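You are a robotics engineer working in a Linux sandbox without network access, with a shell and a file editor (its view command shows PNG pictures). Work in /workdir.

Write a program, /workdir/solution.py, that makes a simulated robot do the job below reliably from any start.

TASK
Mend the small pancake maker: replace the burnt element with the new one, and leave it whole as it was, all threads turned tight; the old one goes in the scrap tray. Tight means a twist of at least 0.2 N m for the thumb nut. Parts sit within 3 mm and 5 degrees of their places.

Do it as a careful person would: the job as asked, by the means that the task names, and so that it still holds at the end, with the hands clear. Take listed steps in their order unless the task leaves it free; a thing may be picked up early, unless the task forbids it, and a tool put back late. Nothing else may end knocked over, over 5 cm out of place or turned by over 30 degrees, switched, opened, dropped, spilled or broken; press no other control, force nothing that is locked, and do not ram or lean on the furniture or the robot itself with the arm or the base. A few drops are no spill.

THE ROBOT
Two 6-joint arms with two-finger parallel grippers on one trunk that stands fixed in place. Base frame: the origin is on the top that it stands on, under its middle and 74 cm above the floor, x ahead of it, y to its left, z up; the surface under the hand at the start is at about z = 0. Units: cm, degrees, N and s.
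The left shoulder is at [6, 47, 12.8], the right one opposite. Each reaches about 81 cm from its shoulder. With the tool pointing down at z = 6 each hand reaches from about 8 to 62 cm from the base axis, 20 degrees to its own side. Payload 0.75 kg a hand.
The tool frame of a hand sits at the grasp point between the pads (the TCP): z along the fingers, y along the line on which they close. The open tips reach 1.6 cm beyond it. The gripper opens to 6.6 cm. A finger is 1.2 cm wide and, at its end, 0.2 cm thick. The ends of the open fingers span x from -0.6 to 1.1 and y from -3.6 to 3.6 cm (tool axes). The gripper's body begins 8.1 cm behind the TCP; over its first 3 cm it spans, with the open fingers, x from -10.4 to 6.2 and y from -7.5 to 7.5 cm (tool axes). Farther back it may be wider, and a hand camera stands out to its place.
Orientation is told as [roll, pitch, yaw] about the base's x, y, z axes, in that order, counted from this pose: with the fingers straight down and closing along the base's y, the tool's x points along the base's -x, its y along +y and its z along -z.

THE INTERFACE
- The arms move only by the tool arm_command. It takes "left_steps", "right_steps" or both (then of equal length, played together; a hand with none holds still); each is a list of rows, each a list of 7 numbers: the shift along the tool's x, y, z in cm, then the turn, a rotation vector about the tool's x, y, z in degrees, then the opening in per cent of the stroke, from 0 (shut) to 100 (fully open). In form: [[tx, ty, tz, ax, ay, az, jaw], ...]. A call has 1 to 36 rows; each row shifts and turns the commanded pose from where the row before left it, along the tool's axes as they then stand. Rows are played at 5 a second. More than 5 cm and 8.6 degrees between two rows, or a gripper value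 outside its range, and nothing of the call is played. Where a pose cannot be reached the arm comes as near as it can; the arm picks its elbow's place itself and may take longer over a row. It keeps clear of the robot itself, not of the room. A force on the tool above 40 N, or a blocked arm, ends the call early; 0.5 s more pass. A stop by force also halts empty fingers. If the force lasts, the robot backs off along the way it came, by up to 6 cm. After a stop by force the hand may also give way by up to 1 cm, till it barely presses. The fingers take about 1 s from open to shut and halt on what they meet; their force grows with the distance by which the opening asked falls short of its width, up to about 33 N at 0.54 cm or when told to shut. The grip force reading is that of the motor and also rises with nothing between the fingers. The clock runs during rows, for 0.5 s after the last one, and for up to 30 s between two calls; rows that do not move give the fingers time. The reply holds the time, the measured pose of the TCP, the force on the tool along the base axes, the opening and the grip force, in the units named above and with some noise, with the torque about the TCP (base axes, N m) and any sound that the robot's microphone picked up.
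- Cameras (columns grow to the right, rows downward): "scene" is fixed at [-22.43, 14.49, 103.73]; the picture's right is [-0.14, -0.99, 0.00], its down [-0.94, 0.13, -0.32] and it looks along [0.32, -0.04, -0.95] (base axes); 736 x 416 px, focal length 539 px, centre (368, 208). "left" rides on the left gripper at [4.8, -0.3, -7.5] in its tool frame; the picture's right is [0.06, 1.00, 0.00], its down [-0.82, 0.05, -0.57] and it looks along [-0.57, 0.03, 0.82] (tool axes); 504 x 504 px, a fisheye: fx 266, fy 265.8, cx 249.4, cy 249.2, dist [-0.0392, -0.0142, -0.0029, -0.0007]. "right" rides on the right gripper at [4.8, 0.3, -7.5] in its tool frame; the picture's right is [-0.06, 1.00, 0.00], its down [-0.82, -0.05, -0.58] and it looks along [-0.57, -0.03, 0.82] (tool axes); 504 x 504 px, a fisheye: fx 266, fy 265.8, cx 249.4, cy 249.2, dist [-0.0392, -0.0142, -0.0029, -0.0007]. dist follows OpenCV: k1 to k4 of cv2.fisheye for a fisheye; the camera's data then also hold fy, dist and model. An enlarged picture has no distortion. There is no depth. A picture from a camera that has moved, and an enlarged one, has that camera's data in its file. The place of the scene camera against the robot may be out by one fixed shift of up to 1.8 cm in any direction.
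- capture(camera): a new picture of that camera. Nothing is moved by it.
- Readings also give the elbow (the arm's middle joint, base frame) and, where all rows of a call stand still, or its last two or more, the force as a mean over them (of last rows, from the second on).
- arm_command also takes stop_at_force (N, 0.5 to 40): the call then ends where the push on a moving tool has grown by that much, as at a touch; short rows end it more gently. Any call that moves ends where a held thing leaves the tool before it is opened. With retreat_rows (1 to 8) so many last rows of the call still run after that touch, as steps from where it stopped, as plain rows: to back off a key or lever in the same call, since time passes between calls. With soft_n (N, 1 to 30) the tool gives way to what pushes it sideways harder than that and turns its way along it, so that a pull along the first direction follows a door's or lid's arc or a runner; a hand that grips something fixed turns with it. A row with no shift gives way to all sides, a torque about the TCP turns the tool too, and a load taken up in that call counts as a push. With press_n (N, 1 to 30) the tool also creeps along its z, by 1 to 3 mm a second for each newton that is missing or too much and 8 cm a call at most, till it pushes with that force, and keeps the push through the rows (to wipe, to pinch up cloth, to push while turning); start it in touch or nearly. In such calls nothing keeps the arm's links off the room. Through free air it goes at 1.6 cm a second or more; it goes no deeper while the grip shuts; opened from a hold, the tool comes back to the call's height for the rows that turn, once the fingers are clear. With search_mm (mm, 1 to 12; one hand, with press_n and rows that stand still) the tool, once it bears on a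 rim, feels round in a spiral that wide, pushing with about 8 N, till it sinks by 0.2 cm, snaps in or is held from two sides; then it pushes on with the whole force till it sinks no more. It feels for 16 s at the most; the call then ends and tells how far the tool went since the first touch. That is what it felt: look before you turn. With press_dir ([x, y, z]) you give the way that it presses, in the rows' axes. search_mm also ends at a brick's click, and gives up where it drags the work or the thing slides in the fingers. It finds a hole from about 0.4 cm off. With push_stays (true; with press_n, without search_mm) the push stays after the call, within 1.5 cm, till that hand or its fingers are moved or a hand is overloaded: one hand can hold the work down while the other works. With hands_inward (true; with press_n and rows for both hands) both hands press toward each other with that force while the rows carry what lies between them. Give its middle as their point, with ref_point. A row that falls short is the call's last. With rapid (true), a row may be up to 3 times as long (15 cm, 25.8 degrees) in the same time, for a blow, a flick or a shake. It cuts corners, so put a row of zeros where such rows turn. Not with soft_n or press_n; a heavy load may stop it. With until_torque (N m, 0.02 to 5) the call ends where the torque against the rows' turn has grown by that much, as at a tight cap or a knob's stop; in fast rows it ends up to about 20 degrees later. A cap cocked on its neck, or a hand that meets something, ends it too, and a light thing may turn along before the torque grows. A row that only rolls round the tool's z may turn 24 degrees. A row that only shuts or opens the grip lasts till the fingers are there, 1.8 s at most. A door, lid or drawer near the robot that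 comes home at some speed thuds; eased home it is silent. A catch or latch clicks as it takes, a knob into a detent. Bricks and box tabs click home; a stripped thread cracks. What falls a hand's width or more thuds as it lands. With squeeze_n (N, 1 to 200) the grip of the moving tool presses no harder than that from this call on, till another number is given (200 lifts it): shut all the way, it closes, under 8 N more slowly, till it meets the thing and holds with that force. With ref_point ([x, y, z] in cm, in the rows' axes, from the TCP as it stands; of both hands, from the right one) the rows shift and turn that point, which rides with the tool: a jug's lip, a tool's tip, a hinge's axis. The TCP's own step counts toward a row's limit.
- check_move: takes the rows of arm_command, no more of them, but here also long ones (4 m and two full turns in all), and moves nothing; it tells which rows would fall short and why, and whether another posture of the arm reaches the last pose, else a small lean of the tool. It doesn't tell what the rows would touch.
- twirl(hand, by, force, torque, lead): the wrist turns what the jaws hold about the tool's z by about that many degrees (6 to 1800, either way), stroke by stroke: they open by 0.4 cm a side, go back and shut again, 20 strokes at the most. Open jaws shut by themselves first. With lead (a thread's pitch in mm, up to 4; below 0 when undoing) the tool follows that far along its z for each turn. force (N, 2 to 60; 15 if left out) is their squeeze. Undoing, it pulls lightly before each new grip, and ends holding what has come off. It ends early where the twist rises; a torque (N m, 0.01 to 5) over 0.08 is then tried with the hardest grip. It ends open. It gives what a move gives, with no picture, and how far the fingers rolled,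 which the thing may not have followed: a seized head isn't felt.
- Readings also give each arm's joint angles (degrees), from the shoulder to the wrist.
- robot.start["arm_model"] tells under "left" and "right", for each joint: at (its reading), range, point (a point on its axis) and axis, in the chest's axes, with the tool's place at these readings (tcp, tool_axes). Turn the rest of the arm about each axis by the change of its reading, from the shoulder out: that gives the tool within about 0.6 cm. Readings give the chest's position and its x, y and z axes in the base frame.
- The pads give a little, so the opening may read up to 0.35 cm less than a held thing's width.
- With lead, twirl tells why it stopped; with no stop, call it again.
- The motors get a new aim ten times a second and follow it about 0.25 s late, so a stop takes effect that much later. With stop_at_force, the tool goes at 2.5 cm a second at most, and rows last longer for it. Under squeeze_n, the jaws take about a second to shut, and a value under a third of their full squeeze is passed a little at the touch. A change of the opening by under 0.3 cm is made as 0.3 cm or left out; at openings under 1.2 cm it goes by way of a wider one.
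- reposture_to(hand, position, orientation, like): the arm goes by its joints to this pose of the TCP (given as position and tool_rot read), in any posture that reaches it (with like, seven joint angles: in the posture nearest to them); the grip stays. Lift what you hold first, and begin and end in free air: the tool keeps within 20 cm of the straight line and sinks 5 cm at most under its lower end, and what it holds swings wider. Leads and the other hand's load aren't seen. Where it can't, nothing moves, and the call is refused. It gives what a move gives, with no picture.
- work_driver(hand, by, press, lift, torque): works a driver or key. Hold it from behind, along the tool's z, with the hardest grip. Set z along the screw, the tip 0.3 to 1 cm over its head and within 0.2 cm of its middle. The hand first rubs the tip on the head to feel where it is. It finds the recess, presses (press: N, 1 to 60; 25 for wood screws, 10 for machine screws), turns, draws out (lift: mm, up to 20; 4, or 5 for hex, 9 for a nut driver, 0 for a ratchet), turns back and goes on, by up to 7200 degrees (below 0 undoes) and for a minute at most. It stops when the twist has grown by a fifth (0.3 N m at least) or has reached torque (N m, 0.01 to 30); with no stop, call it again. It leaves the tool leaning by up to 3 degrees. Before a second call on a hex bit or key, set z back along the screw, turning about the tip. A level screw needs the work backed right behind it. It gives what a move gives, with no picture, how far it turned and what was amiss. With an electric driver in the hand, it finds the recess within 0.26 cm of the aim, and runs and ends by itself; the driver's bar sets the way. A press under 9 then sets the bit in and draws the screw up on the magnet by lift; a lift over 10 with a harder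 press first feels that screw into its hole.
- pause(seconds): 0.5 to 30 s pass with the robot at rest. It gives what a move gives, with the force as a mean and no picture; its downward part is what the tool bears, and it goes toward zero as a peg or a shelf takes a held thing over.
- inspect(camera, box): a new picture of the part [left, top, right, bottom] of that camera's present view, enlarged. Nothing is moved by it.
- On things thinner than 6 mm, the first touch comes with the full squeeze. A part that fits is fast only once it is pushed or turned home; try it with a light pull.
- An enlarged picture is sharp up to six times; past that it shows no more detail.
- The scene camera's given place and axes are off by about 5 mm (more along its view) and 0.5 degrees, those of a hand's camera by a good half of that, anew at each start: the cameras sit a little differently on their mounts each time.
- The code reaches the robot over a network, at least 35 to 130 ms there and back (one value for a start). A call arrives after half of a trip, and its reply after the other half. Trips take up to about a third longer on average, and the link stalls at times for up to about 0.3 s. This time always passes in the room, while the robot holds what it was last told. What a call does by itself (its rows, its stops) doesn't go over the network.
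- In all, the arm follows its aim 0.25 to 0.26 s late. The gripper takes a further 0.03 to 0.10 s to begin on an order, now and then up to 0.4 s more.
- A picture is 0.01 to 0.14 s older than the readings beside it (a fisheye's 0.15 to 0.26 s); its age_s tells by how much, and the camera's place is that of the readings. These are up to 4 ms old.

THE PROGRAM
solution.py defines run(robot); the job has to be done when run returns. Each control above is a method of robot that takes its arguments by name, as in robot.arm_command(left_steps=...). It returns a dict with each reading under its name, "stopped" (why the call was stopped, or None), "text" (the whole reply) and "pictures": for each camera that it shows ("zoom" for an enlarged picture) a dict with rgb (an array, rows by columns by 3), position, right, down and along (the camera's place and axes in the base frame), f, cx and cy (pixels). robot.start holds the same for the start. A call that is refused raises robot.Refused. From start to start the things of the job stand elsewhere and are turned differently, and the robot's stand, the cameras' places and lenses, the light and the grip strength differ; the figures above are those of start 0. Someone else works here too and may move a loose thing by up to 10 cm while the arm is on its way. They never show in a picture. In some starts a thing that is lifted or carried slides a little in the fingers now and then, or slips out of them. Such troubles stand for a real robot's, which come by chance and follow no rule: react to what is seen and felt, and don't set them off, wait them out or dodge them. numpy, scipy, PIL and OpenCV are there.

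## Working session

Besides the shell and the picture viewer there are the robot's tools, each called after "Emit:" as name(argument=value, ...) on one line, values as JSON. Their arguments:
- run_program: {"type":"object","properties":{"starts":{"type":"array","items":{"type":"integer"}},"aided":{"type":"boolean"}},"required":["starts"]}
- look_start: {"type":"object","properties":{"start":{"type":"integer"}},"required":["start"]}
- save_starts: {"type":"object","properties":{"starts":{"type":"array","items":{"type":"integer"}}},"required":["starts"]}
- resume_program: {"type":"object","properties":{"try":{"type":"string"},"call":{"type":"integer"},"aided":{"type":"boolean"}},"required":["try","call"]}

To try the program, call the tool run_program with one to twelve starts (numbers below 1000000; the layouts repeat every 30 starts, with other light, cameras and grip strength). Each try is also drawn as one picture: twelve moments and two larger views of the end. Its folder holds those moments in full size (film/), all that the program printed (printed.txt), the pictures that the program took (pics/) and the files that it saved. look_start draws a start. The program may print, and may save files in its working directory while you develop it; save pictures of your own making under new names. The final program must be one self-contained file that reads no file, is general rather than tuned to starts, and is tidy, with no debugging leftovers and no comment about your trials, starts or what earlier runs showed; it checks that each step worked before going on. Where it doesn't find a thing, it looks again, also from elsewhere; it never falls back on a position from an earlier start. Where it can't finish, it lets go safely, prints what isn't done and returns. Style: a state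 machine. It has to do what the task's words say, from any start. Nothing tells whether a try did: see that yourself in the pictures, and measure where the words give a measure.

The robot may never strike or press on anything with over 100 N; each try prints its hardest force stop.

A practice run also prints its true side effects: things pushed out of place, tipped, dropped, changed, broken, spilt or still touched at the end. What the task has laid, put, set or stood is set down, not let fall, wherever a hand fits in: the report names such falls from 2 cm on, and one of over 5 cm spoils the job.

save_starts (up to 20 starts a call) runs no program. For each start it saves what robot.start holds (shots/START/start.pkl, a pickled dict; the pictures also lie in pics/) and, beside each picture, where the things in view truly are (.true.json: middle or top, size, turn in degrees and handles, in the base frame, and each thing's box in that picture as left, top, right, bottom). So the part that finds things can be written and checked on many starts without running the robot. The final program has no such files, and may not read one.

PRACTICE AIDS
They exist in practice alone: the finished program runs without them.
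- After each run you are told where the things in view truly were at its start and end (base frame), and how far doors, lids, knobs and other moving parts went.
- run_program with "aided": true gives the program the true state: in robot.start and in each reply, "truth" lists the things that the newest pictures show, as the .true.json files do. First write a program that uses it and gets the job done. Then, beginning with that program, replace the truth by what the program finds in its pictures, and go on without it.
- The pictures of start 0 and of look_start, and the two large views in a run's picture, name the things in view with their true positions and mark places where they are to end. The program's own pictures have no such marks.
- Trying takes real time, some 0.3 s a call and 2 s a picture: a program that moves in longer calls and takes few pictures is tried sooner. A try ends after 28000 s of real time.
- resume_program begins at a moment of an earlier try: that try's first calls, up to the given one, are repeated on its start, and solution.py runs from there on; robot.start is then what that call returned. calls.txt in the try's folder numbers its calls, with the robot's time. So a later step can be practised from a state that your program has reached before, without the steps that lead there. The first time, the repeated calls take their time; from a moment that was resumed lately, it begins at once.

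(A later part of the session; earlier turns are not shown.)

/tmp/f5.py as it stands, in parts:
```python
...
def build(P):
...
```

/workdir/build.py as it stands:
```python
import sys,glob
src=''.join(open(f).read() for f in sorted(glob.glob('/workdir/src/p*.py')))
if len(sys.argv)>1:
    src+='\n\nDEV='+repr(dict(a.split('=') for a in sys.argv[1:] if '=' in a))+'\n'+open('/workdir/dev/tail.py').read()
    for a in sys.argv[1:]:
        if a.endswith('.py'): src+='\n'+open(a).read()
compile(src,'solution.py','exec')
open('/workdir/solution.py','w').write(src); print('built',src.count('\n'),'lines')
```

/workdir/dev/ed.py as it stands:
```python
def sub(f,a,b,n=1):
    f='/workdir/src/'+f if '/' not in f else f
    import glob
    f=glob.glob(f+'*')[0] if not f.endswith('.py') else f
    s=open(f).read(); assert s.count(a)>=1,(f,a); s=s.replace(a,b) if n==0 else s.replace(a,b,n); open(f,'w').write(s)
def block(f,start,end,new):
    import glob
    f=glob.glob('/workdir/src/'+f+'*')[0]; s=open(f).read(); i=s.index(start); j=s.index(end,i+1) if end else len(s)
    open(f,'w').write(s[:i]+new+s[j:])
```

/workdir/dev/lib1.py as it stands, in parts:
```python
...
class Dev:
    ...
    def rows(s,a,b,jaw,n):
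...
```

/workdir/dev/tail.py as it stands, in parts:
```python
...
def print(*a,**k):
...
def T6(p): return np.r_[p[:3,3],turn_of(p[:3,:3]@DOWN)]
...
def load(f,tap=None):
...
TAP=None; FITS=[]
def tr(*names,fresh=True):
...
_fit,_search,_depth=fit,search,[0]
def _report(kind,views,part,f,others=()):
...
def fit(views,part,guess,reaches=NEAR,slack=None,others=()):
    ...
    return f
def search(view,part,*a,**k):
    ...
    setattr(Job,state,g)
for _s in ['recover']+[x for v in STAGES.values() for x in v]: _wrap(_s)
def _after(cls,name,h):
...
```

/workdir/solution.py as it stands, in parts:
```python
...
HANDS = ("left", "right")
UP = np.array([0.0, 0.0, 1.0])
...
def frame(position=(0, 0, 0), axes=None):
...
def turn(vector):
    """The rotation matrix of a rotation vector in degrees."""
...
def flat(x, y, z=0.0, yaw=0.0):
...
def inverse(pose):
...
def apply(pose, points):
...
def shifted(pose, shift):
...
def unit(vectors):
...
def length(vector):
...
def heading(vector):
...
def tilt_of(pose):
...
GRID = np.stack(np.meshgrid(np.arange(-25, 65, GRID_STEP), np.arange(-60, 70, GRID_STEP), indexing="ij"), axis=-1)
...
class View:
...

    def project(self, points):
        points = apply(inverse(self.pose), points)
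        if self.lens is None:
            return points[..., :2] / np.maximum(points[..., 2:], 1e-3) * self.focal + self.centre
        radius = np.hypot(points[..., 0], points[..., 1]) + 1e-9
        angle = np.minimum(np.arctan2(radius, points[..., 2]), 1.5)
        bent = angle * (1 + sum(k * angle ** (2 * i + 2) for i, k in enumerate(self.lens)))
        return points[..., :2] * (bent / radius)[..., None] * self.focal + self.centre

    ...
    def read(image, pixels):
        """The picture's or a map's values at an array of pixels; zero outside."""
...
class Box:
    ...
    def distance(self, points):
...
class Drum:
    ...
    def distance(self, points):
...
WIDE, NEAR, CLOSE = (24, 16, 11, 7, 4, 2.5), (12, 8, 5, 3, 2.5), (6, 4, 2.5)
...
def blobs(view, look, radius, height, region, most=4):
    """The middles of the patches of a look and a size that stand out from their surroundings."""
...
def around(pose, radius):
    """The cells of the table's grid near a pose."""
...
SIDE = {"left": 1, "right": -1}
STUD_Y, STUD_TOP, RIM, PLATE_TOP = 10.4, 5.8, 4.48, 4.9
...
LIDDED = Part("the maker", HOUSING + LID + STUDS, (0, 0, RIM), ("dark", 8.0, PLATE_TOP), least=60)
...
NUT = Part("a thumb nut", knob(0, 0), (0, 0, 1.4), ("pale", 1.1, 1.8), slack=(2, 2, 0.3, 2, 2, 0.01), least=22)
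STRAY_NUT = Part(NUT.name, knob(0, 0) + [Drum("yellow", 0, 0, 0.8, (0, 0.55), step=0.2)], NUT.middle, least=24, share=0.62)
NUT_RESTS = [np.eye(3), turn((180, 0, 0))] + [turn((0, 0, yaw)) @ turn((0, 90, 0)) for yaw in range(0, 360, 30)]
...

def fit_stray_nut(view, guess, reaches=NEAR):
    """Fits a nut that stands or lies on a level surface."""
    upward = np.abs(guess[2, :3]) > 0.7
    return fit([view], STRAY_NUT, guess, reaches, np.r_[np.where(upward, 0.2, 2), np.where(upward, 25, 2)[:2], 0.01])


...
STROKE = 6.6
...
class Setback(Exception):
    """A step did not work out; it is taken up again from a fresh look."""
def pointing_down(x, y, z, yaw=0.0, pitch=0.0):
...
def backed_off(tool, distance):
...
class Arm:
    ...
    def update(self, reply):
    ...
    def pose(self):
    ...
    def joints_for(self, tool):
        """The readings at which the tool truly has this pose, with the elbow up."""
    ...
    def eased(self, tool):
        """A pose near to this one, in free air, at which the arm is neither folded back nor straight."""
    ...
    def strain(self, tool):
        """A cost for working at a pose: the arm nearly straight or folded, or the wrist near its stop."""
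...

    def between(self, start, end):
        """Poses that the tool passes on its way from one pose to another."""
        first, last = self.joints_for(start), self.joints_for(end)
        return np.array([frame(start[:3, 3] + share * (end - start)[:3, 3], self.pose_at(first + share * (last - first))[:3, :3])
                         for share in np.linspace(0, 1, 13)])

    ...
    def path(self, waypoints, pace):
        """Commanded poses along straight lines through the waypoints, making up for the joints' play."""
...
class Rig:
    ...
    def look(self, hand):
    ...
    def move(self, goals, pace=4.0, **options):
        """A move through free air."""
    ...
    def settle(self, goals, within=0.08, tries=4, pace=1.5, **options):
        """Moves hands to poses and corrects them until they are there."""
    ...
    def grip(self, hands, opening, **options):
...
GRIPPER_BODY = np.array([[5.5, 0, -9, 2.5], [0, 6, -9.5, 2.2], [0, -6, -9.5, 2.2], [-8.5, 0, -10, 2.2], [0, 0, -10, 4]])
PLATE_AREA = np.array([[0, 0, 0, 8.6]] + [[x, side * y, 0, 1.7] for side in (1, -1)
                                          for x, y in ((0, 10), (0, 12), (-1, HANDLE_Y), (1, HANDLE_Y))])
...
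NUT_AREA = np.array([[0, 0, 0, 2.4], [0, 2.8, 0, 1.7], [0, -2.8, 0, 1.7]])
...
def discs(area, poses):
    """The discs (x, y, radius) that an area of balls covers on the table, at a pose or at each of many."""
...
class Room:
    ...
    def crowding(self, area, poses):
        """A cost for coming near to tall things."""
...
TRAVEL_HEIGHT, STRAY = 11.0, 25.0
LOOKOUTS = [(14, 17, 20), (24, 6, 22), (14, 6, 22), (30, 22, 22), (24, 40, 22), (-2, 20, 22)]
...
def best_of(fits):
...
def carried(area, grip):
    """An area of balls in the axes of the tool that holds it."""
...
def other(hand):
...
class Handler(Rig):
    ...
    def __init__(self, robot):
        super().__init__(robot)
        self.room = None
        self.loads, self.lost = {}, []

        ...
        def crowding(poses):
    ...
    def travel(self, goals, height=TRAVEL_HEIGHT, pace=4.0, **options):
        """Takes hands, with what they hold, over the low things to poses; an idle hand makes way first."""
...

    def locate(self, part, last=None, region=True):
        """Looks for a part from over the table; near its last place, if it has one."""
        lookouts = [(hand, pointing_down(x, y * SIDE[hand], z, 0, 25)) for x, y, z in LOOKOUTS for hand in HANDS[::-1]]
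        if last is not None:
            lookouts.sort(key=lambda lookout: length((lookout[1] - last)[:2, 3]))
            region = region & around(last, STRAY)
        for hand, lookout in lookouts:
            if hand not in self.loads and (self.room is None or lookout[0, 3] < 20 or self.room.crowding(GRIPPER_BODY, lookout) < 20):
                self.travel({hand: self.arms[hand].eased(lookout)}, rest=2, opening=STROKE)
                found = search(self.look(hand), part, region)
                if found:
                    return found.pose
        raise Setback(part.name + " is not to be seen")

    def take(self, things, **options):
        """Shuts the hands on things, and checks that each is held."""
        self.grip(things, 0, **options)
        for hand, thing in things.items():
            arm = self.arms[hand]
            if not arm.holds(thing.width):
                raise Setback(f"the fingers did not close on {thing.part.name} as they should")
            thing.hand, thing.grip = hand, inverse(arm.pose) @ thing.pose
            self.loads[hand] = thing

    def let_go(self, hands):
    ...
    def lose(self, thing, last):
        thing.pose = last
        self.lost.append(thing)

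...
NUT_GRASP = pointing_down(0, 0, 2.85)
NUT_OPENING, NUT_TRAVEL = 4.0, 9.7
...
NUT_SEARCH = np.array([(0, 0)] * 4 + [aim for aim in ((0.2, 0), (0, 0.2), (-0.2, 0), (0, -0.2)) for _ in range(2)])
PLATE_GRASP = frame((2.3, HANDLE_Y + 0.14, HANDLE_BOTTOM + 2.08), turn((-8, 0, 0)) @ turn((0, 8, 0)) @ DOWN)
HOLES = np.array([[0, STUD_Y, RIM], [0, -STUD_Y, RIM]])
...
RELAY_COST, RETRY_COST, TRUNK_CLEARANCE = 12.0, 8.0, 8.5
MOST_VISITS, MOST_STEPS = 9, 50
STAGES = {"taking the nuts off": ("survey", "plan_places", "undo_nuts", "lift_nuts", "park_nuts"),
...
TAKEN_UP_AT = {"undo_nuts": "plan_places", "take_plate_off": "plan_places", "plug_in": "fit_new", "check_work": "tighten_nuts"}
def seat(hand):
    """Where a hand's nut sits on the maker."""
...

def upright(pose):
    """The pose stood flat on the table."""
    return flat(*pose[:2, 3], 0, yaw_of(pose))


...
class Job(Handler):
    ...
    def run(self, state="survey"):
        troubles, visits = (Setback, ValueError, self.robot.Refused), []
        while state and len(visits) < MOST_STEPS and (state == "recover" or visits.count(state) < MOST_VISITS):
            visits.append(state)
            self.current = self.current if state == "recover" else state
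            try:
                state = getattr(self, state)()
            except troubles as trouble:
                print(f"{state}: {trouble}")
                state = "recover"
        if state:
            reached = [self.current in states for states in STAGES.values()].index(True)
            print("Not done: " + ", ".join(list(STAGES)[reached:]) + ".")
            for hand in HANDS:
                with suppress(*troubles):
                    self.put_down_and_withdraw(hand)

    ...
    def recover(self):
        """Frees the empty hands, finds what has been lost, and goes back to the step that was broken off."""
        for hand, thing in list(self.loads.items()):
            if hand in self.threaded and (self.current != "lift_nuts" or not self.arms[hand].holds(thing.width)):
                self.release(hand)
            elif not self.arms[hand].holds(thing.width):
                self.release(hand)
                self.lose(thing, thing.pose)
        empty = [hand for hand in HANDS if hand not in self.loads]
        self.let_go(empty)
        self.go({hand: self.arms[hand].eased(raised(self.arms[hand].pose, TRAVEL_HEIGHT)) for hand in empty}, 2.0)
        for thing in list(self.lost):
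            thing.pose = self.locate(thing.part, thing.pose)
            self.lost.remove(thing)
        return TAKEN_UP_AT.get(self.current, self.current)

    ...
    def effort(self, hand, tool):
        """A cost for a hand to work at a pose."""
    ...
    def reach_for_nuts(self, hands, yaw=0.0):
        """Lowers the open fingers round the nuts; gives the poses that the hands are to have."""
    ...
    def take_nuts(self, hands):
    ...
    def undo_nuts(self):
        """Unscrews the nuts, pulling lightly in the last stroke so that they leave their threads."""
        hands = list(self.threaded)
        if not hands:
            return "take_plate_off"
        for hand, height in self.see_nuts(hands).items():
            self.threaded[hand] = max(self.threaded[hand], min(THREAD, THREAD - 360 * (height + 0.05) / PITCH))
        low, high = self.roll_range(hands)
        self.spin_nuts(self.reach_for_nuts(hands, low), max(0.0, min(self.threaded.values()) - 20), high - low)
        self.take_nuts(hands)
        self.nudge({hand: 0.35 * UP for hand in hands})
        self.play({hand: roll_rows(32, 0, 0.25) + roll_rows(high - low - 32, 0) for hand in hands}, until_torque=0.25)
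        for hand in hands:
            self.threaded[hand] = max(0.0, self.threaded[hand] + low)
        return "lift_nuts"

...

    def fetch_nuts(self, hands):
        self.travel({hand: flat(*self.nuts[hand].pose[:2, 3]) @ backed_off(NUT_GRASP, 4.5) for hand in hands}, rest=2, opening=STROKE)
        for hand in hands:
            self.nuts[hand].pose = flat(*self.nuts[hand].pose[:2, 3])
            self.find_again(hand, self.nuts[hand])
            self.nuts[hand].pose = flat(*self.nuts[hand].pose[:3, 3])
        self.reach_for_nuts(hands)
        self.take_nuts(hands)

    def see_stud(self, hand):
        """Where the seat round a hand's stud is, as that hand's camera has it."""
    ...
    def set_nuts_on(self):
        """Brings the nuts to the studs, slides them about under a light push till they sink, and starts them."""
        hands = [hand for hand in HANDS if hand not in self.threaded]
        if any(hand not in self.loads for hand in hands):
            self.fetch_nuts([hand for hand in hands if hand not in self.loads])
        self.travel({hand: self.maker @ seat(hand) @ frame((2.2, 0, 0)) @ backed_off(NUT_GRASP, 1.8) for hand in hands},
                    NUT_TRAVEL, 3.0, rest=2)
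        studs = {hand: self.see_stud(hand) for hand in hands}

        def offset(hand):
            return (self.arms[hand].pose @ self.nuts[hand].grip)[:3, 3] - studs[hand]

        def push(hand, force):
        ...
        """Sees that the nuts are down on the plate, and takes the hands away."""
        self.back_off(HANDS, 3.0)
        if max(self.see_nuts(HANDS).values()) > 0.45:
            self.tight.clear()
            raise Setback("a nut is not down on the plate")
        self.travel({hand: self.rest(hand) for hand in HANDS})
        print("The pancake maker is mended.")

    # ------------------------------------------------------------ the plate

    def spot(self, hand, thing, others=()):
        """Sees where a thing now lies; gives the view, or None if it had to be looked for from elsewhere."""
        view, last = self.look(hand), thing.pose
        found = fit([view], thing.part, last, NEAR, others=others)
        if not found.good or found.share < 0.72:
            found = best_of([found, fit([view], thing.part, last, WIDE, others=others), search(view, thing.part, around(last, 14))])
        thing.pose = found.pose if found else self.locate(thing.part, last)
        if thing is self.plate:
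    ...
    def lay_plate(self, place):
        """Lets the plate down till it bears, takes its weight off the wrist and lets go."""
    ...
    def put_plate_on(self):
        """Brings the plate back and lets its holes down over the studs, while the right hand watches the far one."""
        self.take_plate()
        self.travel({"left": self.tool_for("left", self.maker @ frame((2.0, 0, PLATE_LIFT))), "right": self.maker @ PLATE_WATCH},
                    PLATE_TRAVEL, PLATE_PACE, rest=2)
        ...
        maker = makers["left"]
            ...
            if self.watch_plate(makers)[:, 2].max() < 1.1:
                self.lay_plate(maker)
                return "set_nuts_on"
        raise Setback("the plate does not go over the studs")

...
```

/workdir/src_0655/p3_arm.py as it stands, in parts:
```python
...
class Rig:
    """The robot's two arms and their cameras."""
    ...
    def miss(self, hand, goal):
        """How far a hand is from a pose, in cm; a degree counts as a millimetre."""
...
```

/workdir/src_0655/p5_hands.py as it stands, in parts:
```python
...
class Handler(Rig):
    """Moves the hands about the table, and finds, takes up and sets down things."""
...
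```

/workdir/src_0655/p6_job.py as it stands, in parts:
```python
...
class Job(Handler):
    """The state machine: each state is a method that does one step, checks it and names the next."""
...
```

```bash
cd /workdir; cat > /tmp/e.py <<'E'
exec(open('/workdir/dev/ed.py').read())
sub('p1','''    def project(self, points):''','''    def blank_ball(self, middle, radius):
        size = self.focal[0] * radius / length(middle - self.pose[:3, 3])
        cv2.circle(self.valid, self.project(middle).round().astype(int).tolist(), round(size), 0, -1)

    def project(self, points):''')
block('p2','\ndef fit_stray_nut',None,'''
def fit_stray_nut(view, guess, others):
    """Fits a nut that stands or lies on a level surface."""
    upward = np.abs(guess[2, :3]) > 0.7
    return fit([view], STRAY_NUT, guess, NEAR, np.r_[np.where(upward, 0.2, 2), np.where(upward, 25, 2)[:2], 0.01], others)


def search_stray_nuts(view, level, region, others):
    """Fits a nut, in each way that it may rest on a level, to the patches in a region that could be one."""
    middles = blobs(view, "pale", 1.1, level + 1.7, region, 3) + blobs(view, "yellow", 0.8, level + 2.0, region, 1)
    return [fit_stray_nut(view, frame((*middle, level + 1.25), axes) @ frame(-NUT.middle), others)
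            for middle in middles for axes in NUT_RESTS]
''')
sub('p2','least=24, share=0.62','least=24, share=0.65')
sub('p3','''    def between(self, start, end):''','''    def contortion(self, tool):
        """A cost for the posture at a leaning pose: a joint near its stop, the wrist nearly straight or the forearm rolled over."""
        joints = self.joints_for(tool)
        margins = np.minimum(joints - self.limits[:, 0], self.limits[:, 1] - joints)
        return 0.05 * (np.maximum(0.0, np.r_[15 - margins, 35 - joints[4], abs(joints[3]) - 65]) ** 2).sum()

    def between(self, start, end):''')
sub('p4','''PLATE_AREA = ''','''FINGERS = np.array([[0.3, side * y, z, radius] for side in (1, -1)
                    for y, z, radius in ((2.1, 1.2, 0.4), (2.3, 0, 0.7), (2.5, -1.5, 1.1), (2.9, -3.5, 1.7), (3.4, -6, 2.4))])
PLATE_AREA = ''')
sub('p5','self.loads, self.lost = {}, []','self.loads, self.lost = {}, set()')
sub('p5','self.lost.append(thing)','self.lost.add(thing)')
block('p5','    def locate(','    def take(','''    def views_round(self, last, first=()):
        """Views of the table from one lookout after another: some given ones, then those nearest to a place."""
        lookouts = [(hand, pointing_down(x, y * SIDE[hand], z, 0, 25)) for x, y, z in LOOKOUTS for hand in HANDS[::-1]]
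        if last is not None:
            lookouts.sort(key=lambda lookout: length((lookout[1] - last)[:2, 3]))
        for hand, lookout in [*first, *lookouts]:
            if hand not in self.loads and (self.room is None or lookout[0, 3] < 20 or self.room.crowding(GRIPPER_BODY, lookout) < 20):
                self.travel({hand: self.arms[hand].eased(lookout)}, rest=2, opening=STROKE)
                yield self.look(hand)

    def locate(self, part, last=None, region=True):
        """Looks for a part from over the table; near its last place, if it has one."""
        for view in self.views_round(last):
            found = search(view, part, region if last is None else region & around(last, STRAY))
            if found:
                return found.pose
        raise Setback(part.name + " is not to be seen")

''')
sub('p6','''PLATE_GRASP = ''','''NUT_PINCH, NUT_LEANS = pointing_down(0.35, 0, 0.9), (37, 20, 0, -22, -45)
NUT_LOOKOUTS = [(0, 0), (0, 8), (8, 0), (-8, 0), (0, -8), (0, 16)]
PLATE_GRASP = ''')
sub('p6','MOST_VISITS, MOST_STEPS = 9, 50','MOST_VISITS, MOST_STEPS = 12, 70')
sub('p6','''def upright(pose):''','''def pinches(middle, yaws, leans=NUT_LEANS):
    """The poses of a hand whose fingertips are round a nut, turned and leaning in all these ways."""
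    return np.array([frame(middle, turn((0, 0, yaw)) @ turn((0, lean, 0))) @ NUT_PINCH for yaw in yaws for lean in leans])


def upright(pose):''')
sub('p6','''self.current = self.current if state == "recover" else state''','''self.current = self.current if state in ("recover", "gather_nuts") else state''')
sub('p6','''        for thing in list(self.lost):
''','''        for thing in self.lost.difference(self.nuts.values()):
''')
sub('p6','''        if not hands:
            return "take_plate_off"
''','''        if not hands:
            return "gather_nuts" if self.strays() else "take_plate_off"
''')
block('p6','    def fetch_nuts(','        self.reach_for_nuts(hands)\n        self.take_nuts(hands)\n\n    def see_stud','''    def fetch_nuts(self, hands):
        self.travel({hand: flat(*self.nuts[hand].pose[:2, 3]) @ backed_off(NUT_GRASP, 4.5) for hand in hands}, rest=2, opening=STROKE)
        for hand in hands:
            nut, last = self.nuts[hand], flat(*self.nuts[hand].pose[:2, 3])
            found = fit([self.look(hand)], NUT, last, WIDE[1:])
            if not found.good or found.share < 0.72:
                self.lose(nut, last)
                raise Setback("a nut does not stand where it did")
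            nut.pose = flat(*found.pose[:3, 3])
''')
sub('p6','''        hands = [hand for hand in HANDS if hand not in self.threaded]
        if any(''','''        if self.strays() and set(self.loads) <= set(self.strays()):
            return "gather_nuts"
        hands = [hand for hand in HANDS if hand not in self.threaded and hand not in self.strays()]
        if any(''')
sub('p6','''                self.lay_plate(maker)
''','''                self.plate_place = maker
                self.lay_plate(maker)
''')
sub('p6','''    # ------------------------------------------------------------ the plate
''','''    # ------------------------------------------------------------ a nut that has fallen or been moved

    def strays(self):
        return [hand for hand, nut in self.nuts.items() if nut in self.lost]

    def find_nut(self, hand):
        """Looks for a hand's nut on the table and on the maker, however it lies."""
        last, others, lookouts = self.nuts[hand].pose, [(LIDDED, self.maker)], []
        for x, y in NUT_LOOKOUTS:
            poses = [self.arms[hand].eased(flat(*last[:2, 3] + (x, y * SIDE[hand]), 0, yaw) @ pointing_down(4, 0, 15, 0, 20))
                     for yaw in (0, 45, -45, 90, -90)]
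            efforts = [self.effort(hand, pose) + 0.3 * rank for rank, pose in enumerate(poses)]
            lookouts += [(hand, poses[np.argmin(efforts)])] if min(efforts) < 25 else []
        for view in self.views_round(last, lookouts):
            for thing in {self.nuts[other(hand)], self.new} - self.lost:
                if thing.part is NUT or self.plate.pose is None:
                    view.blank_ball(apply(thing.pose, thing.part.middle), 0.7 * thing.width)
            found = best_of(search_stray_nuts(view, 0.0, around(last, STRAY), others)
                            + search_stray_nuts(view, PLATE_TOP, around(self.maker, 9) | around(self.maker @ seat(hand), 4), others))
            if found:
                return found.pose
        raise Setback("a nut is not to be seen")

    def nut_spot_costs(self, hand, spots):
        """What it costs for a hand's nut to stand at these spots."""
        space = self.room.space(NUT_AREA, spots, np.r_[self.taken(self.nuts[hand]), discs(PLATE_AREA, self.plate_place)])
        return 6 * np.maximum(0, 1.2 - space) ** 2 + [self.effort(hand, spot @ NUT_GRASP) for spot in spots]

    def pinch_costs(self, hand, tools):
        """What it costs a hand to be at these poses, where it leans low over the table and may be close to the maker."""
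        arm, taken, costs = self.arms[hand], self.taken(self.nuts[hand]), []
        bodies = [(LIDDED, self.maker), (NUT, self.nuts[other(hand)].pose)]
        for tool in tools:
            low = GRIPPER_BODY[apply(tool, GRIPPER_BODY[:, :3])[:, 2] - GRIPPER_BODY[:, 3] < 5.0]
            space = self.room.space(low, tool, taken) if len(low) else np.inf
            gap = min((solid.distance(balls[:, :3]) - balls[:, 3]).min() for part, pose in bodies
                      for balls in [carried(np.r_[FINGERS, GRIPPER_BODY], inverse(pose) @ tool)] for solid in part.solids)
            costs.append(arm.strain(tool) + arm.contortion(tool) + self.room.crowding(GRIPPER_BODY, tool)
                         + 6 * max(0.0, 2.0 - space) ** 2 + 100 * max(0.0, 0.5 - gap) ** 2)
        return np.array(costs)

    def righting_spot(self, hand):
        """A free spot of the table round which a hand has room to lean far over, both ways."""
        stud = self.maker @ seat(hand)
        spots = np.array([flat(x, y) for x, y in GRID[::7, ::7][around(stud, 26)[::7, ::7]] if SIDE[hand] * (y - stud[1, 3]) > -3])
        costs = self.nut_spot_costs(hand, spots) + 0.1 * np.linalg.norm((spots - stud)[:, :2, 3], axis=1)
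        near = np.argsort(costs)[:16]
        for lean in (max(NUT_LEANS), min(NUT_LEANS)):
            costs[near] += [self.pinch_costs(hand, pinches(apply(spot, NUT.middle), range(0, 360, 30), [lean])).min() for spot in spots[near]]
        return spots[near[costs[near].argmin()]]

    def right_nut(self, hand):
        """Takes a stray nut leaning one way and stands it up leaning the other; if it lies badly for that, lays it better first."""
        nut = self.nuts[hand]
        self.nut_places[hand] = self.righting_spot(hand)
        places = pinches(apply(self.nut_places[hand], (0, 0, 1.25)), range(0, 360, 20))
        efforts = self.pinch_costs(hand, places)
        leaning = -places[:, :3, 2] * [1, 1, 0]
        leaning = unit(leaning) * (np.linalg.norm(leaning, axis=1, keepdims=True) > 0.55)

        def endings(axis):
            """The cost of each way to put the nut down, given its axis in the hand."""
            axes = places[:, :3, :3] @ axis
            again = 2 * RELAY_COST + np.where(axes @ leaning.T > 0.96, efforts, 500).min(axis=1)
            return efforts + np.select([axes[:, 2] > 0.98, np.abs(axes[:, 2]) < 0.2], [0, again], np.inf)

        if not nut.hand:
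            lies = abs(nut.pose[2, 2]) < 0.7
            tools = pinches(apply(nut.pose, NUT.middle), heading(nut.pose[:3, 2]) + np.arange(0, 360, 90 if lies else 30))
            costs = self.pinch_costs(hand, tools) + [endings(nut.pose[:3, 2] @ tool[:3, :3]).min() for tool in tools]
            grasp = inverse(nut.pose) @ tools[costs.argmin()]
            self.travel({hand: backed_off(nut.pose @ grasp, 5.0)}, pace=3.0, rest=2, opening=NUT_OPENING)
            found = fit_stray_nut(self.look(hand), nut.pose, [(LIDDED, self.maker)])
            if found.share < 0.5:
                raise Setback("a nut does not lie where it did")
            nut.pose = found.pose
            self.settle({hand: backed_off(nut.pose @ grasp, 2.5)}, 0.15, rest=2)
            self.settle({hand: nut.pose @ grasp}, 0.15, 2, 0.7)
            self.take({hand: nut}, squeeze_n=200)
            self.move({hand: backed_off(nut.pose @ grasp, 3.0)}, 1.0)
        place = places[endings(nut.grip[:3, 2]).argmin()]
        self.travel({hand: shifted(place, 1.2 * UP)}, NUT_TRAVEL, 3.0, rest=2)
        self.move({hand: place}, 0.4, rest=2)
        self.let_go([hand])
        self.move({hand: shifted(self.arms[hand].pose, 4.0 * UP)}, 1.5, rest=0)

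    def gather_nuts(self):
        """Brings the stray nuts, one move at a time, to stand upright where their hands can take them."""
        if not self.strays():
            return TAKEN_UP_AT.get(self.current, self.current)
        hand = min(self.strays(), key=lambda hand: hand not in self.loads)
        nut = self.nuts[hand]
        if not nut.hand:
            nut.pose = self.find_nut(hand)
            spot = flat(*nut.pose[:2, 3])
            on_stud = length((nut.pose - self.maker @ seat(hand))[:3, 3]) < 1.0
            well_placed = length((spot - self.nut_places[hand])[:2, 3]) < 2 or self.nut_spot_costs(hand, spot[None])[0] < 15
            if tilt_of(nut.pose) < 10 and (on_stud or nut.pose[2, 3] < 1 and well_placed):
                self.threaded.update({hand: 0.0} if on_stud else {})
                self.lost.remove(nut)
                return "gather_nuts"
        self.right_nut(hand)
        return "gather_nuts"

    # ------------------------------------------------------------ the plate
''')
sub('p6','''        if any(hand not in self.loads for hand in hands):
            self.fetch_nuts''','''        if not hands:
            return "tighten_nuts"
        if any(hand not in self.loads for hand in hands):
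            self.fetch_nuts''')
sub('/workdir/dev/tail.py',"for _s in ['recover']+","for _s in ['recover','gather_nuts']+")
E
python3 /tmp/e.py; python3 build.py; cat /tmp/pl2.py | head -20; cat > /tmp/o.py <<'E'
import sys,glob,os; sys.path.insert(0,'/workdir'); os.chdir('/tmp')
os.system('cd /workdir; python3 build.py x=1 >/dev/null; cp solution.py /tmp/soldev.py')
sys.path.insert(0,'/tmp')
from soldev import *
import builtins; print=builtins.print
for s in sys.argv[1:]:
    job,_=load(glob.glob(f'/workdir/runs/050_start{s}/ck_*set_nuts_on.pkl')[0]); job.lost=set(); job.plate_place=job.maker
    if s==sys.argv[1]: print(job.arms['left'].limits.T)
    for h in HANDS:
        t=time.time(); sp=job.righting_spot(h); t=time.time()-t
        o=f'{s} {h} maker {job.maker[:2,3]} spot {sp[:2,3]} {job.nut_spot_costs(h,sp[None])} {t:.1f}s'
        for lean in (37,-45):
            T=pinches(apply(sp,NUT.middle),range(0,360,20),[lean]); c=job.pinch_costs(h,T); i=c.argmin()
            o+=f' | {lean}: yaw {20*i} c {c[i]:.1f} q {job.arms[h].joints_for(T[i]).round()}'
        print(o)
E
OMP_NUM_THREADS=1 python3 /tmp/o.py 140 127 123 120 102
```

```text
built 1870 lines
import sys,glob,time; sys.path.insert(0,'/workdir')
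import os; os.chdir('/tmp')
import solution as S, numpy as np, cv2
S.print=lambda *a:0
class T: n=0;t=0;truth={}
S.TAP=T(); ims=[]
for f in sys.argv[1:]:
    job,state=S.load(f); [setattr(t,'tried',[]) for t in (job.old,job.new)]; t=time.time(); m=job.maker; low=S.around(job.new.pose,7.5)|S.around(m@S.frame((0,12.5,0)),5)|S.around(m@S.frame((0,-12.5,0)),5); job.room.air=S.Room.distances((((job.room.air>0)|low)&~S.around(np.eye(4),4)).astype(np.uint8)); job.plan_places(); im=cv2.imread('/tmp/map.png'); W=im.shape[1]//2
    im=np.ascontiguousarray(im[::-1,::-1]); 
    area=np.column_stack([S.apply(S.inverse(S.PLATE_GRASP),S.PLATE_AREA[:,:3]),S.PLATE_AREA[:,3]])
    w,c=job.way('left',job.maker@S.PLATE_GRASP,job.plate_place@S.PLATE_GRASP,11,area); print(f[-32:],S.P6(job.plate_place),'cost',c,len(w),round(time.time()-t,1))
    arm=job.arms['left']
    for a,b in zip(w[:-2],w[1:-1]):
        for p in arm.between(a,b)[::2]:
            for x,y,r in S.discs(area,p): cv2.circle(im,(int((y+60)*6),int((x+25)*6)),int(r*6),(0,0,255),1)
    for p in job.nut_places.values():
        for x,y,r in S.discs(S.NUT_AREA,p): [cv2.circle(im,(k+int((y+60)*6),int((x+25)*6)),int(r*6),(255,255,255),1) for k in(0,W)]
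    for x,y,r in S.discs(S.PLATE_AREA,job.plate_place): cv2.circle(im,(W+int((y+60)*6),int((x+25)*6)),int(r*6),(0,0,255),1)
    ims.append(im[::-1,::-1][:,:W][60:500,100:620] if 0 else im[::-1,::-1][60:500,W+100:W+620])
cv2.imwrite('/tmp/a.png',cv2.resize(np.vstack([np.hstack(ims[:3]),np.hstack(ims[3:])]),None,fx=.75,fy=.75,interpolation=cv2.INTER_AREA))
[[-175. -104.    2. -175. -105. -175.]
 [ 175.   70.  178.  175.  126.  175.]]
140 left maker [16.92 11.04] spot [10. 24.] [0.] 0.7s | 37: yaw 160 c 2.7 q [114.  -4. 152. -51.  48. -45.] | -45: yaw 0 c 4.0 q [115.   6. 142. -44.  62. 148.]
140 right maker [16.92 11.04] spot [41.5 -7.5] [0.] 1.0s | 37: yaw 280 c 2.7 q [35. 33. 91. 48. 49. 85.] | -45: yaw 100 c 4.0 q [  33.   34.   93.   60.   50. -106.]
127 left maker [16.21  5.77] spot [ 6.5 17. ] [0.] 1.0s | 37: yaw 140 c 2.7 q [113.   2. 145. -63.  38. -56.] | -45: yaw 0 c 4.0 q [115.  17. 125. -44.  66. 141.]
127 right maker [16.21  5.77] spot [ 13.5 -21.5] [0.] 0.9s | 37: yaw 120 c 2.7 q [ 87.  20. 116. -18.  77. -23.] | -45: yaw 300 c 4.0 q [ 89.  23. 113. -20.  84. 158.]
123 left maker [31.48 -4.42] spot [24. 10.] [0.] 1.0s | 37: yaw 160 c 2.7 q [ 80.  15. 124. -62.  37. -69.] | -45: yaw 0 c 4.0 q [ 85.  23. 115. -61.  56. 128.]
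123 right maker [31.48 -4.42] spot [ 27.5 -32. ] [0.] 1.1s | 37: yaw 280 c 2.7 q [  6.   3. 144.  51.  49.  48.] | -45: yaw 100 c 4.0 q [   2.    6.  144.   58.   55. -142.]
120 left maker [26.68 11.33] spot [20.5 24. ] [0.] 1.5s | 37: yaw 180 c 2.7 q [ 86.   2. 145. -56.  47. -48.] | -45: yaw 0 c 4.0 q [ 90.   5. 146. -64.  52. 143.]
120 right maker [26.68 11.33] spot [17.  -0.5] [0.] 2.0s | 37: yaw 140 c 2.7 q [ 90.  49.  62. -31.  94. -49.] | -45: yaw 320 c 4.0 q [ 91.  53.  57. -36. 101. 131.]
102 left maker [31.07  5.45] spot [24.  20.5] [0.] 1.2s | 37: yaw 180 c 2.7 q [ 79.   6. 138. -58.  42. -53.] | -45: yaw 20 c 4.0 q [ 82.  15. 128. -52.  59. 140.]
102 right maker [31.07  5.45] spot [ 24. -25.] [0.] 1.2s | 37: yaw 280 c 2.7 q [ 25.   1. 146.  63.  40.  49.] | -45: yaw 120 c 4.0 q [  20.   10.  136.   56.   56. -145.]
```

```bash
cd /workdir; cat > /tmp/inj.py <<'E'
import random
RNG=random.Random(); PLAN={}; _travel=Handler.travel; _play=Rig.play; ARMED=[]
def travel(s,goals,*a,**k):
    for h in goals:
        key=(s.current,h)
        if h in s.loads and s.loads[h] not in s.lost and PLAN.get(key,0)>0 and s.miss(h,goals[h])>6 and not ARMED: ARMED.append(key)
    try: _travel(s,goals,*a,**k)
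    finally: ARMED.clear()
def play(s,rows,**o):
    if not ARMED or ARMED[0][1] not in rows: return _play(s,rows,**o)
    key=ARMED.pop(); h=key[1]; PLAN[key]-=1; n=len(rows[h]); k=RNG.randint(min(2,n-3),max(2,n-4)); j=min(100,100*(s.arms[h].opening+1.2)/STROKE)
    r={g:[list(x) for x in (own+[[0.]*6+own[-1][6:]]*40)[:k+2]] for g,own in rows.items()}
    for x in r[h][k:]: x[6]=j
    r[h]+=[[0.]*6+[j]]*2+[[0.]*6+[0.]]*3
    _play(s,r,**o); print('INJECTED',key,k,n,T6(s.arms[h].pose)); return 'injected slip'
Handler.travel=travel; Rig.play=play
_after(Job,'right_nut',lambda s,r,h: (print('righted',h,s.nut_places[h][:2,3],T6(s.arms[h].pose),'as',tilt_of(s.nuts[h].pose)),TAP.truth and tr('nut')))
_after(Job,'find_nut',lambda s,r,h: print('FOUND',h,apply(r,NUT.middle),round(tilt_of(r)),round(heading(r[:3,2]))))
_ssn=search_stray_nuts
def search_stray_nuts(view,level,*a):
    _depth[0]+=1
    try: fs=_ssn(view,level,*a)
    finally: _depth[0]-=1
    if fs: _report('strays',[view],STRAY_NUT,max(fs,key=lambda f:f.merit),a[1])
    return fs
_take=Handler.take
def take(s,things,**k):
    for h,t in things.items():
        if t in s.lost: print('PINCH',h,T6(s.arms[h].pose),s.arms[h].force)
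    _take(s,things,**k)
Handler.take=take
E
cat > /tmp/t1.py <<'E'
PLAN.update({('park_nuts','left'):1,('park_nuts','right'):RNG.randint(0,1),('set_nuts_on','left'):RNG.randint(0,1),('set_nuts_on','right'):1})
def tpo(s): s.plate.pose=s.plate_place=s.maker; s.old.pose=None; return 'set_nuts_on'
Job.take_plate_off=tpo
def tn(s):
    if len(s.threaded)<2: return 'set_nuts_on'
    print('BOTH ON'); tr('nut'); raise Halt
Job.tighten_nuts=tn
E
python3 build.py rec=9 real=470 /tmp/inj.py /tmp/t1.py
```

```text
built 2040 lines
```

Emit:
run_program(starts=[0,1,3,5,7,8,11,13,19,25], aided=true)

```text
start 0: the program ran to its end; ended at 252 s after 125 calls; force stops 0; side effects: none; picture: runs/051_start0/film.png
truly, at the start (base frame, cm): well plate middle [27.0, 11.0, 4.2], turned -90.0 degrees; new element middle [0.6, -13.9, 1.5], turned -58.0 degrees; thumb nut middle [27.0, 21.4, 6.0], turned -90.0 degrees; thumb nut middle [27.0, 0.6, 6.0], turned -90.0 degrees; scrap tray top [37.0, -16.5, 0.4], turned -90.0 degrees; leaflet middle [51.4, 27.4, 13.3], turned -91.0 degrees; small pancake maker middle [26.8, 11.0, 2.9], turned -90.0 degrees; card insert middle [20.0, -16.0, 1.4], turned -90.0 degrees; scrap tray middle [37.0, -16.5, 1.8], turned -90.0 degrees
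truly, at the end (base frame, cm): well plate middle [26.8, 11.0, 4.2], turned -91.0 degrees; new element middle [0.6, -13.9, 1.5], turned -58.0 degrees; thumb nut middle [26.9, 21.4, 6.6], turned -58.0 degrees; thumb nut middle [26.7, 0.6, 6.6], turned -80.0 degrees; scrap tray top [37.0, -16.5, 0.4], turned -90.0 degrees; small pancake maker middle [26.6, 11.0, 2.9], turned -91.0 degrees; card insert middle [20.0, -16.0, 1.4], turned -90.0 degrees; scrap tray middle [37.0, -16.5, 1.8], turned -90.0 degrees; leaflet middle [51.4, 27.4, 13.3], turned -91.0 degrees
END 125

start 1: the program ran to its end; ended at 303 s after 119 calls; force stops 1, the hardest at 40 N; side effects: none; picture: runs/051_start1/film.png
truly, at the start (base frame, cm): well plate middle [32.0, 6.0, 4.2], turned -90.0 degrees; new element middle [13.5, -8.8, 2.1], turned -107.0 degrees; thumb nut middle [32.0, 16.4, 6.0], turned -90.0 degrees; thumb nut middle [32.0, -4.4, 6.0], turned -90.0 degrees; scrap tray top [42.0, -21.5, 0.4], turned -90.0 degrees; scrap tray middle [42.0, -21.5, 1.8], turned -90.0 degrees; small pancake maker middle [31.8, 6.0, 2.9], turned -90.0 degrees; card insert middle [13.7, -8.8, 1.4], turned -107.0 degrees; leaflet middle [59.4, 13.5, 13.3], turned -82.0 degrees
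truly, at the end (base frame, cm): 
END 119

start 3: the program ran to its end; ended at 295 s after 149 calls; force stops 1, the hardest at 47 N; side effects: none; picture: runs/051_start3/film.png
truly, at the start (base frame, cm): well plate middle [32.0, -4.0, 4.2], turned -90.0 degrees; new element middle [11.1, -28.5, 1.5], turned 171.0 degrees; thumb nut middle [32.0, 6.4, 6.0], turned -90.0 degrees; thumb nut middle [32.0, -14.4, 6.0], turned -90.0 degrees; scrap tray top [42.0, -31.5, 0.4], turned -90.0 degrees; small pancake maker middle [31.8, -4.0, 2.9], turned -90.0 degrees; scrap tray middle [42.0, -31.5, 1.8], turned -90.0 degrees; card insert middle [13.1, -19.1, 1.4], turned -61.0 degrees; leaflet middle [58.5, 12.5, 13.3], turned -100.0 degrees
truly, at the end (base frame, cm): well plate middle [31.7, -4.1, 4.2], turned -89.0 degrees; new element middle [11.1, -28.5, 1.5], turned 171.0 degrees; thumb nut middle [31.5, 6.3, 6.6], turned 128.0 degrees; thumb nut middle [41.7, -13.5, 1.2], turned -110.0 degrees; scrap tray top [42.1, -33.6, 0.4], turned -89.0 degrees; small pancake maker middle [31.6, -4.1, 2.9], turned -89.0 degrees; scrap tray middle [42.1, -33.6, 1.8], turned -89.0 degrees; leaflet middle [58.5, 12.5, 13.3], turned -100.0 degrees; card insert middle [13.1, -19.1, 1.4], turned -61.0 degrees
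END 149

start 5: the program ran to its end; ended at 303 s after 147 calls; force stops 0; side effects: none; picture: runs/051_start5/film.png
truly, at the start (base frame, cm): well plate middle [27.0, 6.0, 4.2], turned -90.0 degrees; new element middle [12.2, -23.4, 2.1], turned -73.0 degrees; thumb nut middle [27.0, 16.4, 6.0], turned -90.0 degrees; thumb nut middle [27.0, -4.4, 6.0], turned -90.0 degrees; scrap tray top [37.0, -21.5, 0.4], turned -90.0 degrees; leaflet middle [51.9, 10.7, 13.3], turned -83.0 degrees; scrap tray middle [37.0, -21.5, 1.8], turned -90.0 degrees; small pancake maker middle [26.8, 6.0, 2.9], turned -90.0 degrees; card insert middle [12.4, -23.4, 1.4], turned -73.0 degrees
truly, at the end (base frame, cm): well plate middle [26.7, 6.0, 4.2], turned -90.0 degrees; new element middle [12.2, -23.4, 2.1], turned -73.0 degrees; thumb nut middle [28.6, 37.3, 1.2], turned -1.0 degrees; thumb nut middle [26.6, -4.4, 6.0], turned 97.0 degrees; scrap tray top [37.0, -21.5, 0.4], turned -90.0 degrees; card insert middle [12.4, -23.4, 1.4], turned -73.0 degrees; scrap tray middle [37.0, -21.5, 1.8], turned -90.0 degrees; small pancake maker middle [26.6, 6.0, 2.9], turned -90.0 degrees; leaflet middle [53.8, 10.2, 13.3], turned -83.0 degrees
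END 147

start 7: the program ran to its end; ended at 265 s after 121 calls; force stops 0; side effects: pm nut0 is still touched; pm nut1 is still touched; picture: runs/051_start7/film.png
truly, at the start (base frame, cm): well plate middle [17.0, 6.0, 4.2], turned -90.0 degrees; new element middle [4.4, -23.1, 2.1], turned -105.0 degrees; thumb nut middle [17.0, 16.4, 6.0], turned -90.0 degrees; thumb nut middle [17.0, -4.4, 6.0], turned -90.0 degrees; scrap tray top [27.0, -21.5, 0.4], turned -90.0 degrees; leaflet middle [42.9, 18.4, 13.3], turned -103.0 degrees; scrap tray middle [27.0, -21.5, 1.8], turned -90.0 degrees; small pancake maker middle [16.8, 6.0, 2.9], turned -90.0 degrees; card insert middle [4.6, -23.2, 1.4], turned -105.0 degrees
truly, at the end (base frame, cm): well plate middle [16.7, 6.0, 4.2], turned -90.0 degrees; new element middle [4.4, -23.1, 2.1], turned -105.0 degrees; thumb nut middle [19.1, 16.8, 7.7], turned -122.0 degrees; thumb nut middle [19.2, -4.4, 7.8], turned -12.0 degrees; scrap tray top [27.0, -21.5, 0.4], turned -90.0 degrees; small pancake maker middle [16.5, 6.0, 2.9], turned -90.0 degrees; scrap tray middle [27.0, -21.5, 1.8], turned -90.0 degrees; leaflet middle [42.9, 18.4, 13.3], turned -103.0 degrees; card insert middle [4.6, -23.2, 1.4], turned -105.0 degrees
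END 121

start 8: the program ran to its end; ended at 322 s after 151 calls; force stops 0; side effects: none; picture: runs/051_start8/film.png
truly, at the start (base frame, cm): well plate middle [27.0, 1.0, 4.2], turned -90.0 degrees; new element middle [16.5, -25.7, 2.1], turned -91.0 degrees; thumb nut middle [27.0, 11.4, 6.0], turned -90.0 degrees; thumb nut middle [27.0, -9.4, 6.0], turned -90.0 degrees; scrap tray top [37.0, -26.5, 0.4], turned -90.0 degrees; scrap tray middle [37.0, -26.5, 1.8], turned -90.0 degrees; small pancake maker middle [26.8, 1.0, 2.9], turned -90.0 degrees; leaflet middle [52.1, 16.7, 13.3], turned -102.0 degrees; card insert middle [16.8, -25.8, 1.4], turned -91.0 degrees
truly, at the end (base frame, cm): well plate middle [26.7, 1.0, 4.2], turned -90.0 degrees; new element middle [16.5, -25.7, 2.1], turned -91.0 degrees; thumb nut middle [26.7, 11.4, 6.6], turned 83.0 degrees; thumb nut middle [17.1, -10.6, 1.2], turned 89.0 degrees; scrap tray top [37.0, -26.5, 0.4], turned -90.0 degrees; card insert middle [16.8, -25.8, 1.4], turned -91.0 degrees; small pancake maker middle [26.5, 1.0, 2.9], turned -90.0 degrees; scrap tray middle [37.0, -26.5, 1.8], turned -90.0 degrees; leaflet middle [52.1, 16.7, 13.3], turned -102.0 degrees
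END 151

start 11: the program ran to its end; ended at 271 s after 113 calls; force stops 1, the hardest at 40 N; side effects: pm nut0 is still touched; picture: runs/051_start11/film.png
truly, at the start (base frame, cm): well plate middle [17.0, 11.0, 4.2], turned -90.0 degrees; new element middle [4.9, -22.9, 1.3], turned -23.0 degrees; thumb nut middle [17.0, 21.4, 6.0], turned -90.0 degrees; thumb nut middle [17.0, 0.6, 6.0], turned -90.0 degrees; scrap tray top [27.0, -16.5, 0.4], turned -90.0 degrees; leaflet middle [44.9, 24.8, 13.3], turned -92.0 degrees; scrap tray middle [27.0, -16.5, 1.8], turned -90.0 degrees; small pancake maker middle [16.8, 11.0, 2.9], turned -90.0 degrees; card insert middle [9.5, -14.5, 1.4], turned -85.0 degrees
truly, at the end (base frame, cm): well plate middle [16.7, 11.0, 4.2], turned -90.0 degrees; new element middle [4.9, -22.9, 1.3], turned -23.0 degrees; thumb nut middle [23.6, 24.1, 1.2], turned 151.0 degrees; thumb nut middle [24.0, -5.6, 1.1], turned 17.0 degrees; scrap tray top [27.0, -16.5, 0.4], turned -90.0 degrees; small pancake maker middle [16.5, 11.0, 2.9], turned -90.0 degrees; scrap tray middle [27.0, -16.5, 1.8], turned -90.0 degrees; card insert middle [9.5, -14.5, 1.4], turned -85.0 degrees; leaflet middle [45.4, 24.6, 13.3], turned -92.0 degrees
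END 113

start 13: the program ran to its end; ended at 279 s after 138 calls; force stops 0; side effects: pm nut1 is still touched; picture: runs/051_start13/film.png
truly, at the start (base frame, cm): well plate middle [27.0, 11.0, 4.2], turned -90.0 degrees; new element middle [7.3, -13.0, 2.1], turned -89.0 degrees; thumb nut middle [27.0, 21.4, 6.0], turned -90.0 degrees; thumb nut middle [27.0, 0.6, 6.0], turned -90.0 degrees; scrap tray top [37.0, -16.5, 0.4], turned -90.0 degrees; scrap tray middle [37.0, -16.5, 1.8], turned -90.0 degrees; leaflet middle [49.7, 22.1, 13.3], turned -84.0 degrees; small pancake maker middle [26.8, 11.0, 2.9], turned -90.0 degrees; card insert middle [7.6, -13.0, 1.4], turned -89.0 degrees
truly, at the end (base frame, cm): well plate middle [26.7, 10.8, 4.2], turned -91.0 degrees; new element middle [7.3, -13.0, 2.1], turned -89.0 degrees; thumb nut middle [26.9, 21.3, 6.6], turned 97.0 degrees; thumb nut middle [26.6, 0.5, 6.6], turned -117.0 degrees; scrap tray top [37.0, -16.5, 0.4], turned -90.0 degrees; small pancake maker middle [26.6, 10.9, 2.9], turned -91.0 degrees; scrap tray middle [37.0, -16.5, 1.8], turned -90.0 degrees; card insert middle [7.6, -13.0, 1.4], turned -89.0 degrees; leaflet middle [49.7, 22.1, 13.3], turned -84.0 degrees
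END 138

start 19: the program ran to its end; ended at 250 s after 104 calls; force stops 0; side effects: pm nut0 is still touched; picture: runs/051_start19/film.png
truly, at the start (base frame, cm): well plate middle [17.0, 11.0, 4.2], turned -90.0 degrees; new element middle [-0.7, -15.5, 2.1], turned -95.0 degrees; thumb nut middle [17.0, 21.4, 6.0], turned -90.0 degrees; thumb nut middle [17.0, 0.6, 6.0], turned -90.0 degrees; scrap tray top [27.0, -16.5, 0.4], turned -90.0 degrees; leaflet middle [42.1, 26.8, 13.3], turned -94.0 degrees; scrap tray middle [27.0, -16.5, 1.8], turned -90.0 degrees; small pancake maker middle [16.8, 11.0, 2.9], turned -90.0 degrees; card insert middle [-0.5, -15.5, 1.4], turned -95.0 degrees
truly, at the end (base frame, cm): well plate middle [16.8, 11.0, 4.2], turned -90.0 degrees; new element middle [-0.7, -15.5, 2.1], turned -95.0 degrees; thumb nut middle [22.9, 34.4, 1.6], turned -172.0 degrees; thumb nut middle [25.8, -0.9, 1.1], turned -23.0 degrees; scrap tray top [27.0, -16.5, 0.4], turned -90.0 degrees; scrap tray middle [27.0, -16.5, 1.8], turned -90.0 degrees; leaflet middle [42.1, 26.8, 13.3], turned -94.0 degrees; small pancake maker middle [16.6, 11.0, 2.9], turned -90.0 degrees; card insert middle [-0.5, -15.5, 1.4], turned -95.0 degrees
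END 104

start 25: the program ran to its end; ended at 284 s after 140 calls; force stops 0; side effects: none; picture: runs/051_start25/film.png
truly, at the start (base frame, cm): well plate middle [22.0, 6.0, 4.2], turned -90.0 degrees; new element middle [2.8, -15.2, 2.1], turned -98.0 degrees; thumb nut middle [22.0, 16.4, 6.0], turned -90.0 degrees; thumb nut middle [22.0, -4.4, 6.0], turned -90.0 degrees; scrap tray top [32.0, -21.5, 0.4], turned -90.0 degrees; leaflet middle [46.5, 10.8, 13.3], turned -88.0 degrees; small pancake maker middle [21.8, 6.0, 2.9], turned -90.0 degrees; scrap tray middle [32.0, -21.5, 1.8], turned -90.0 degrees; card insert middle [3.0, -15.2, 1.4], turned -98.0 degrees
truly, at the end (base frame, cm): well plate middle [21.9, 6.0, 4.2], turned -90.0 degrees; new element middle [2.8, -15.2, 2.1], turned -98.0 degrees; thumb nut middle [21.9, 16.4, 6.6], turned 125.0 degrees; thumb nut middle [21.9, -4.4, 6.6], turned -120.0 degrees; scrap tray top [32.0, -21.5, 0.4], turned -90.0 degrees; small pancake maker middle [21.7, 6.0, 2.9], turned -90.0 degrees; scrap tray middle [32.0, -21.5, 1.8], turned -90.0 degrees; card insert middle [3.0, -15.2, 1.4], turned -98.0 degrees; leaflet middle [46.5, 10.8, 13.3], turned -88.0 degrees
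END 140
```

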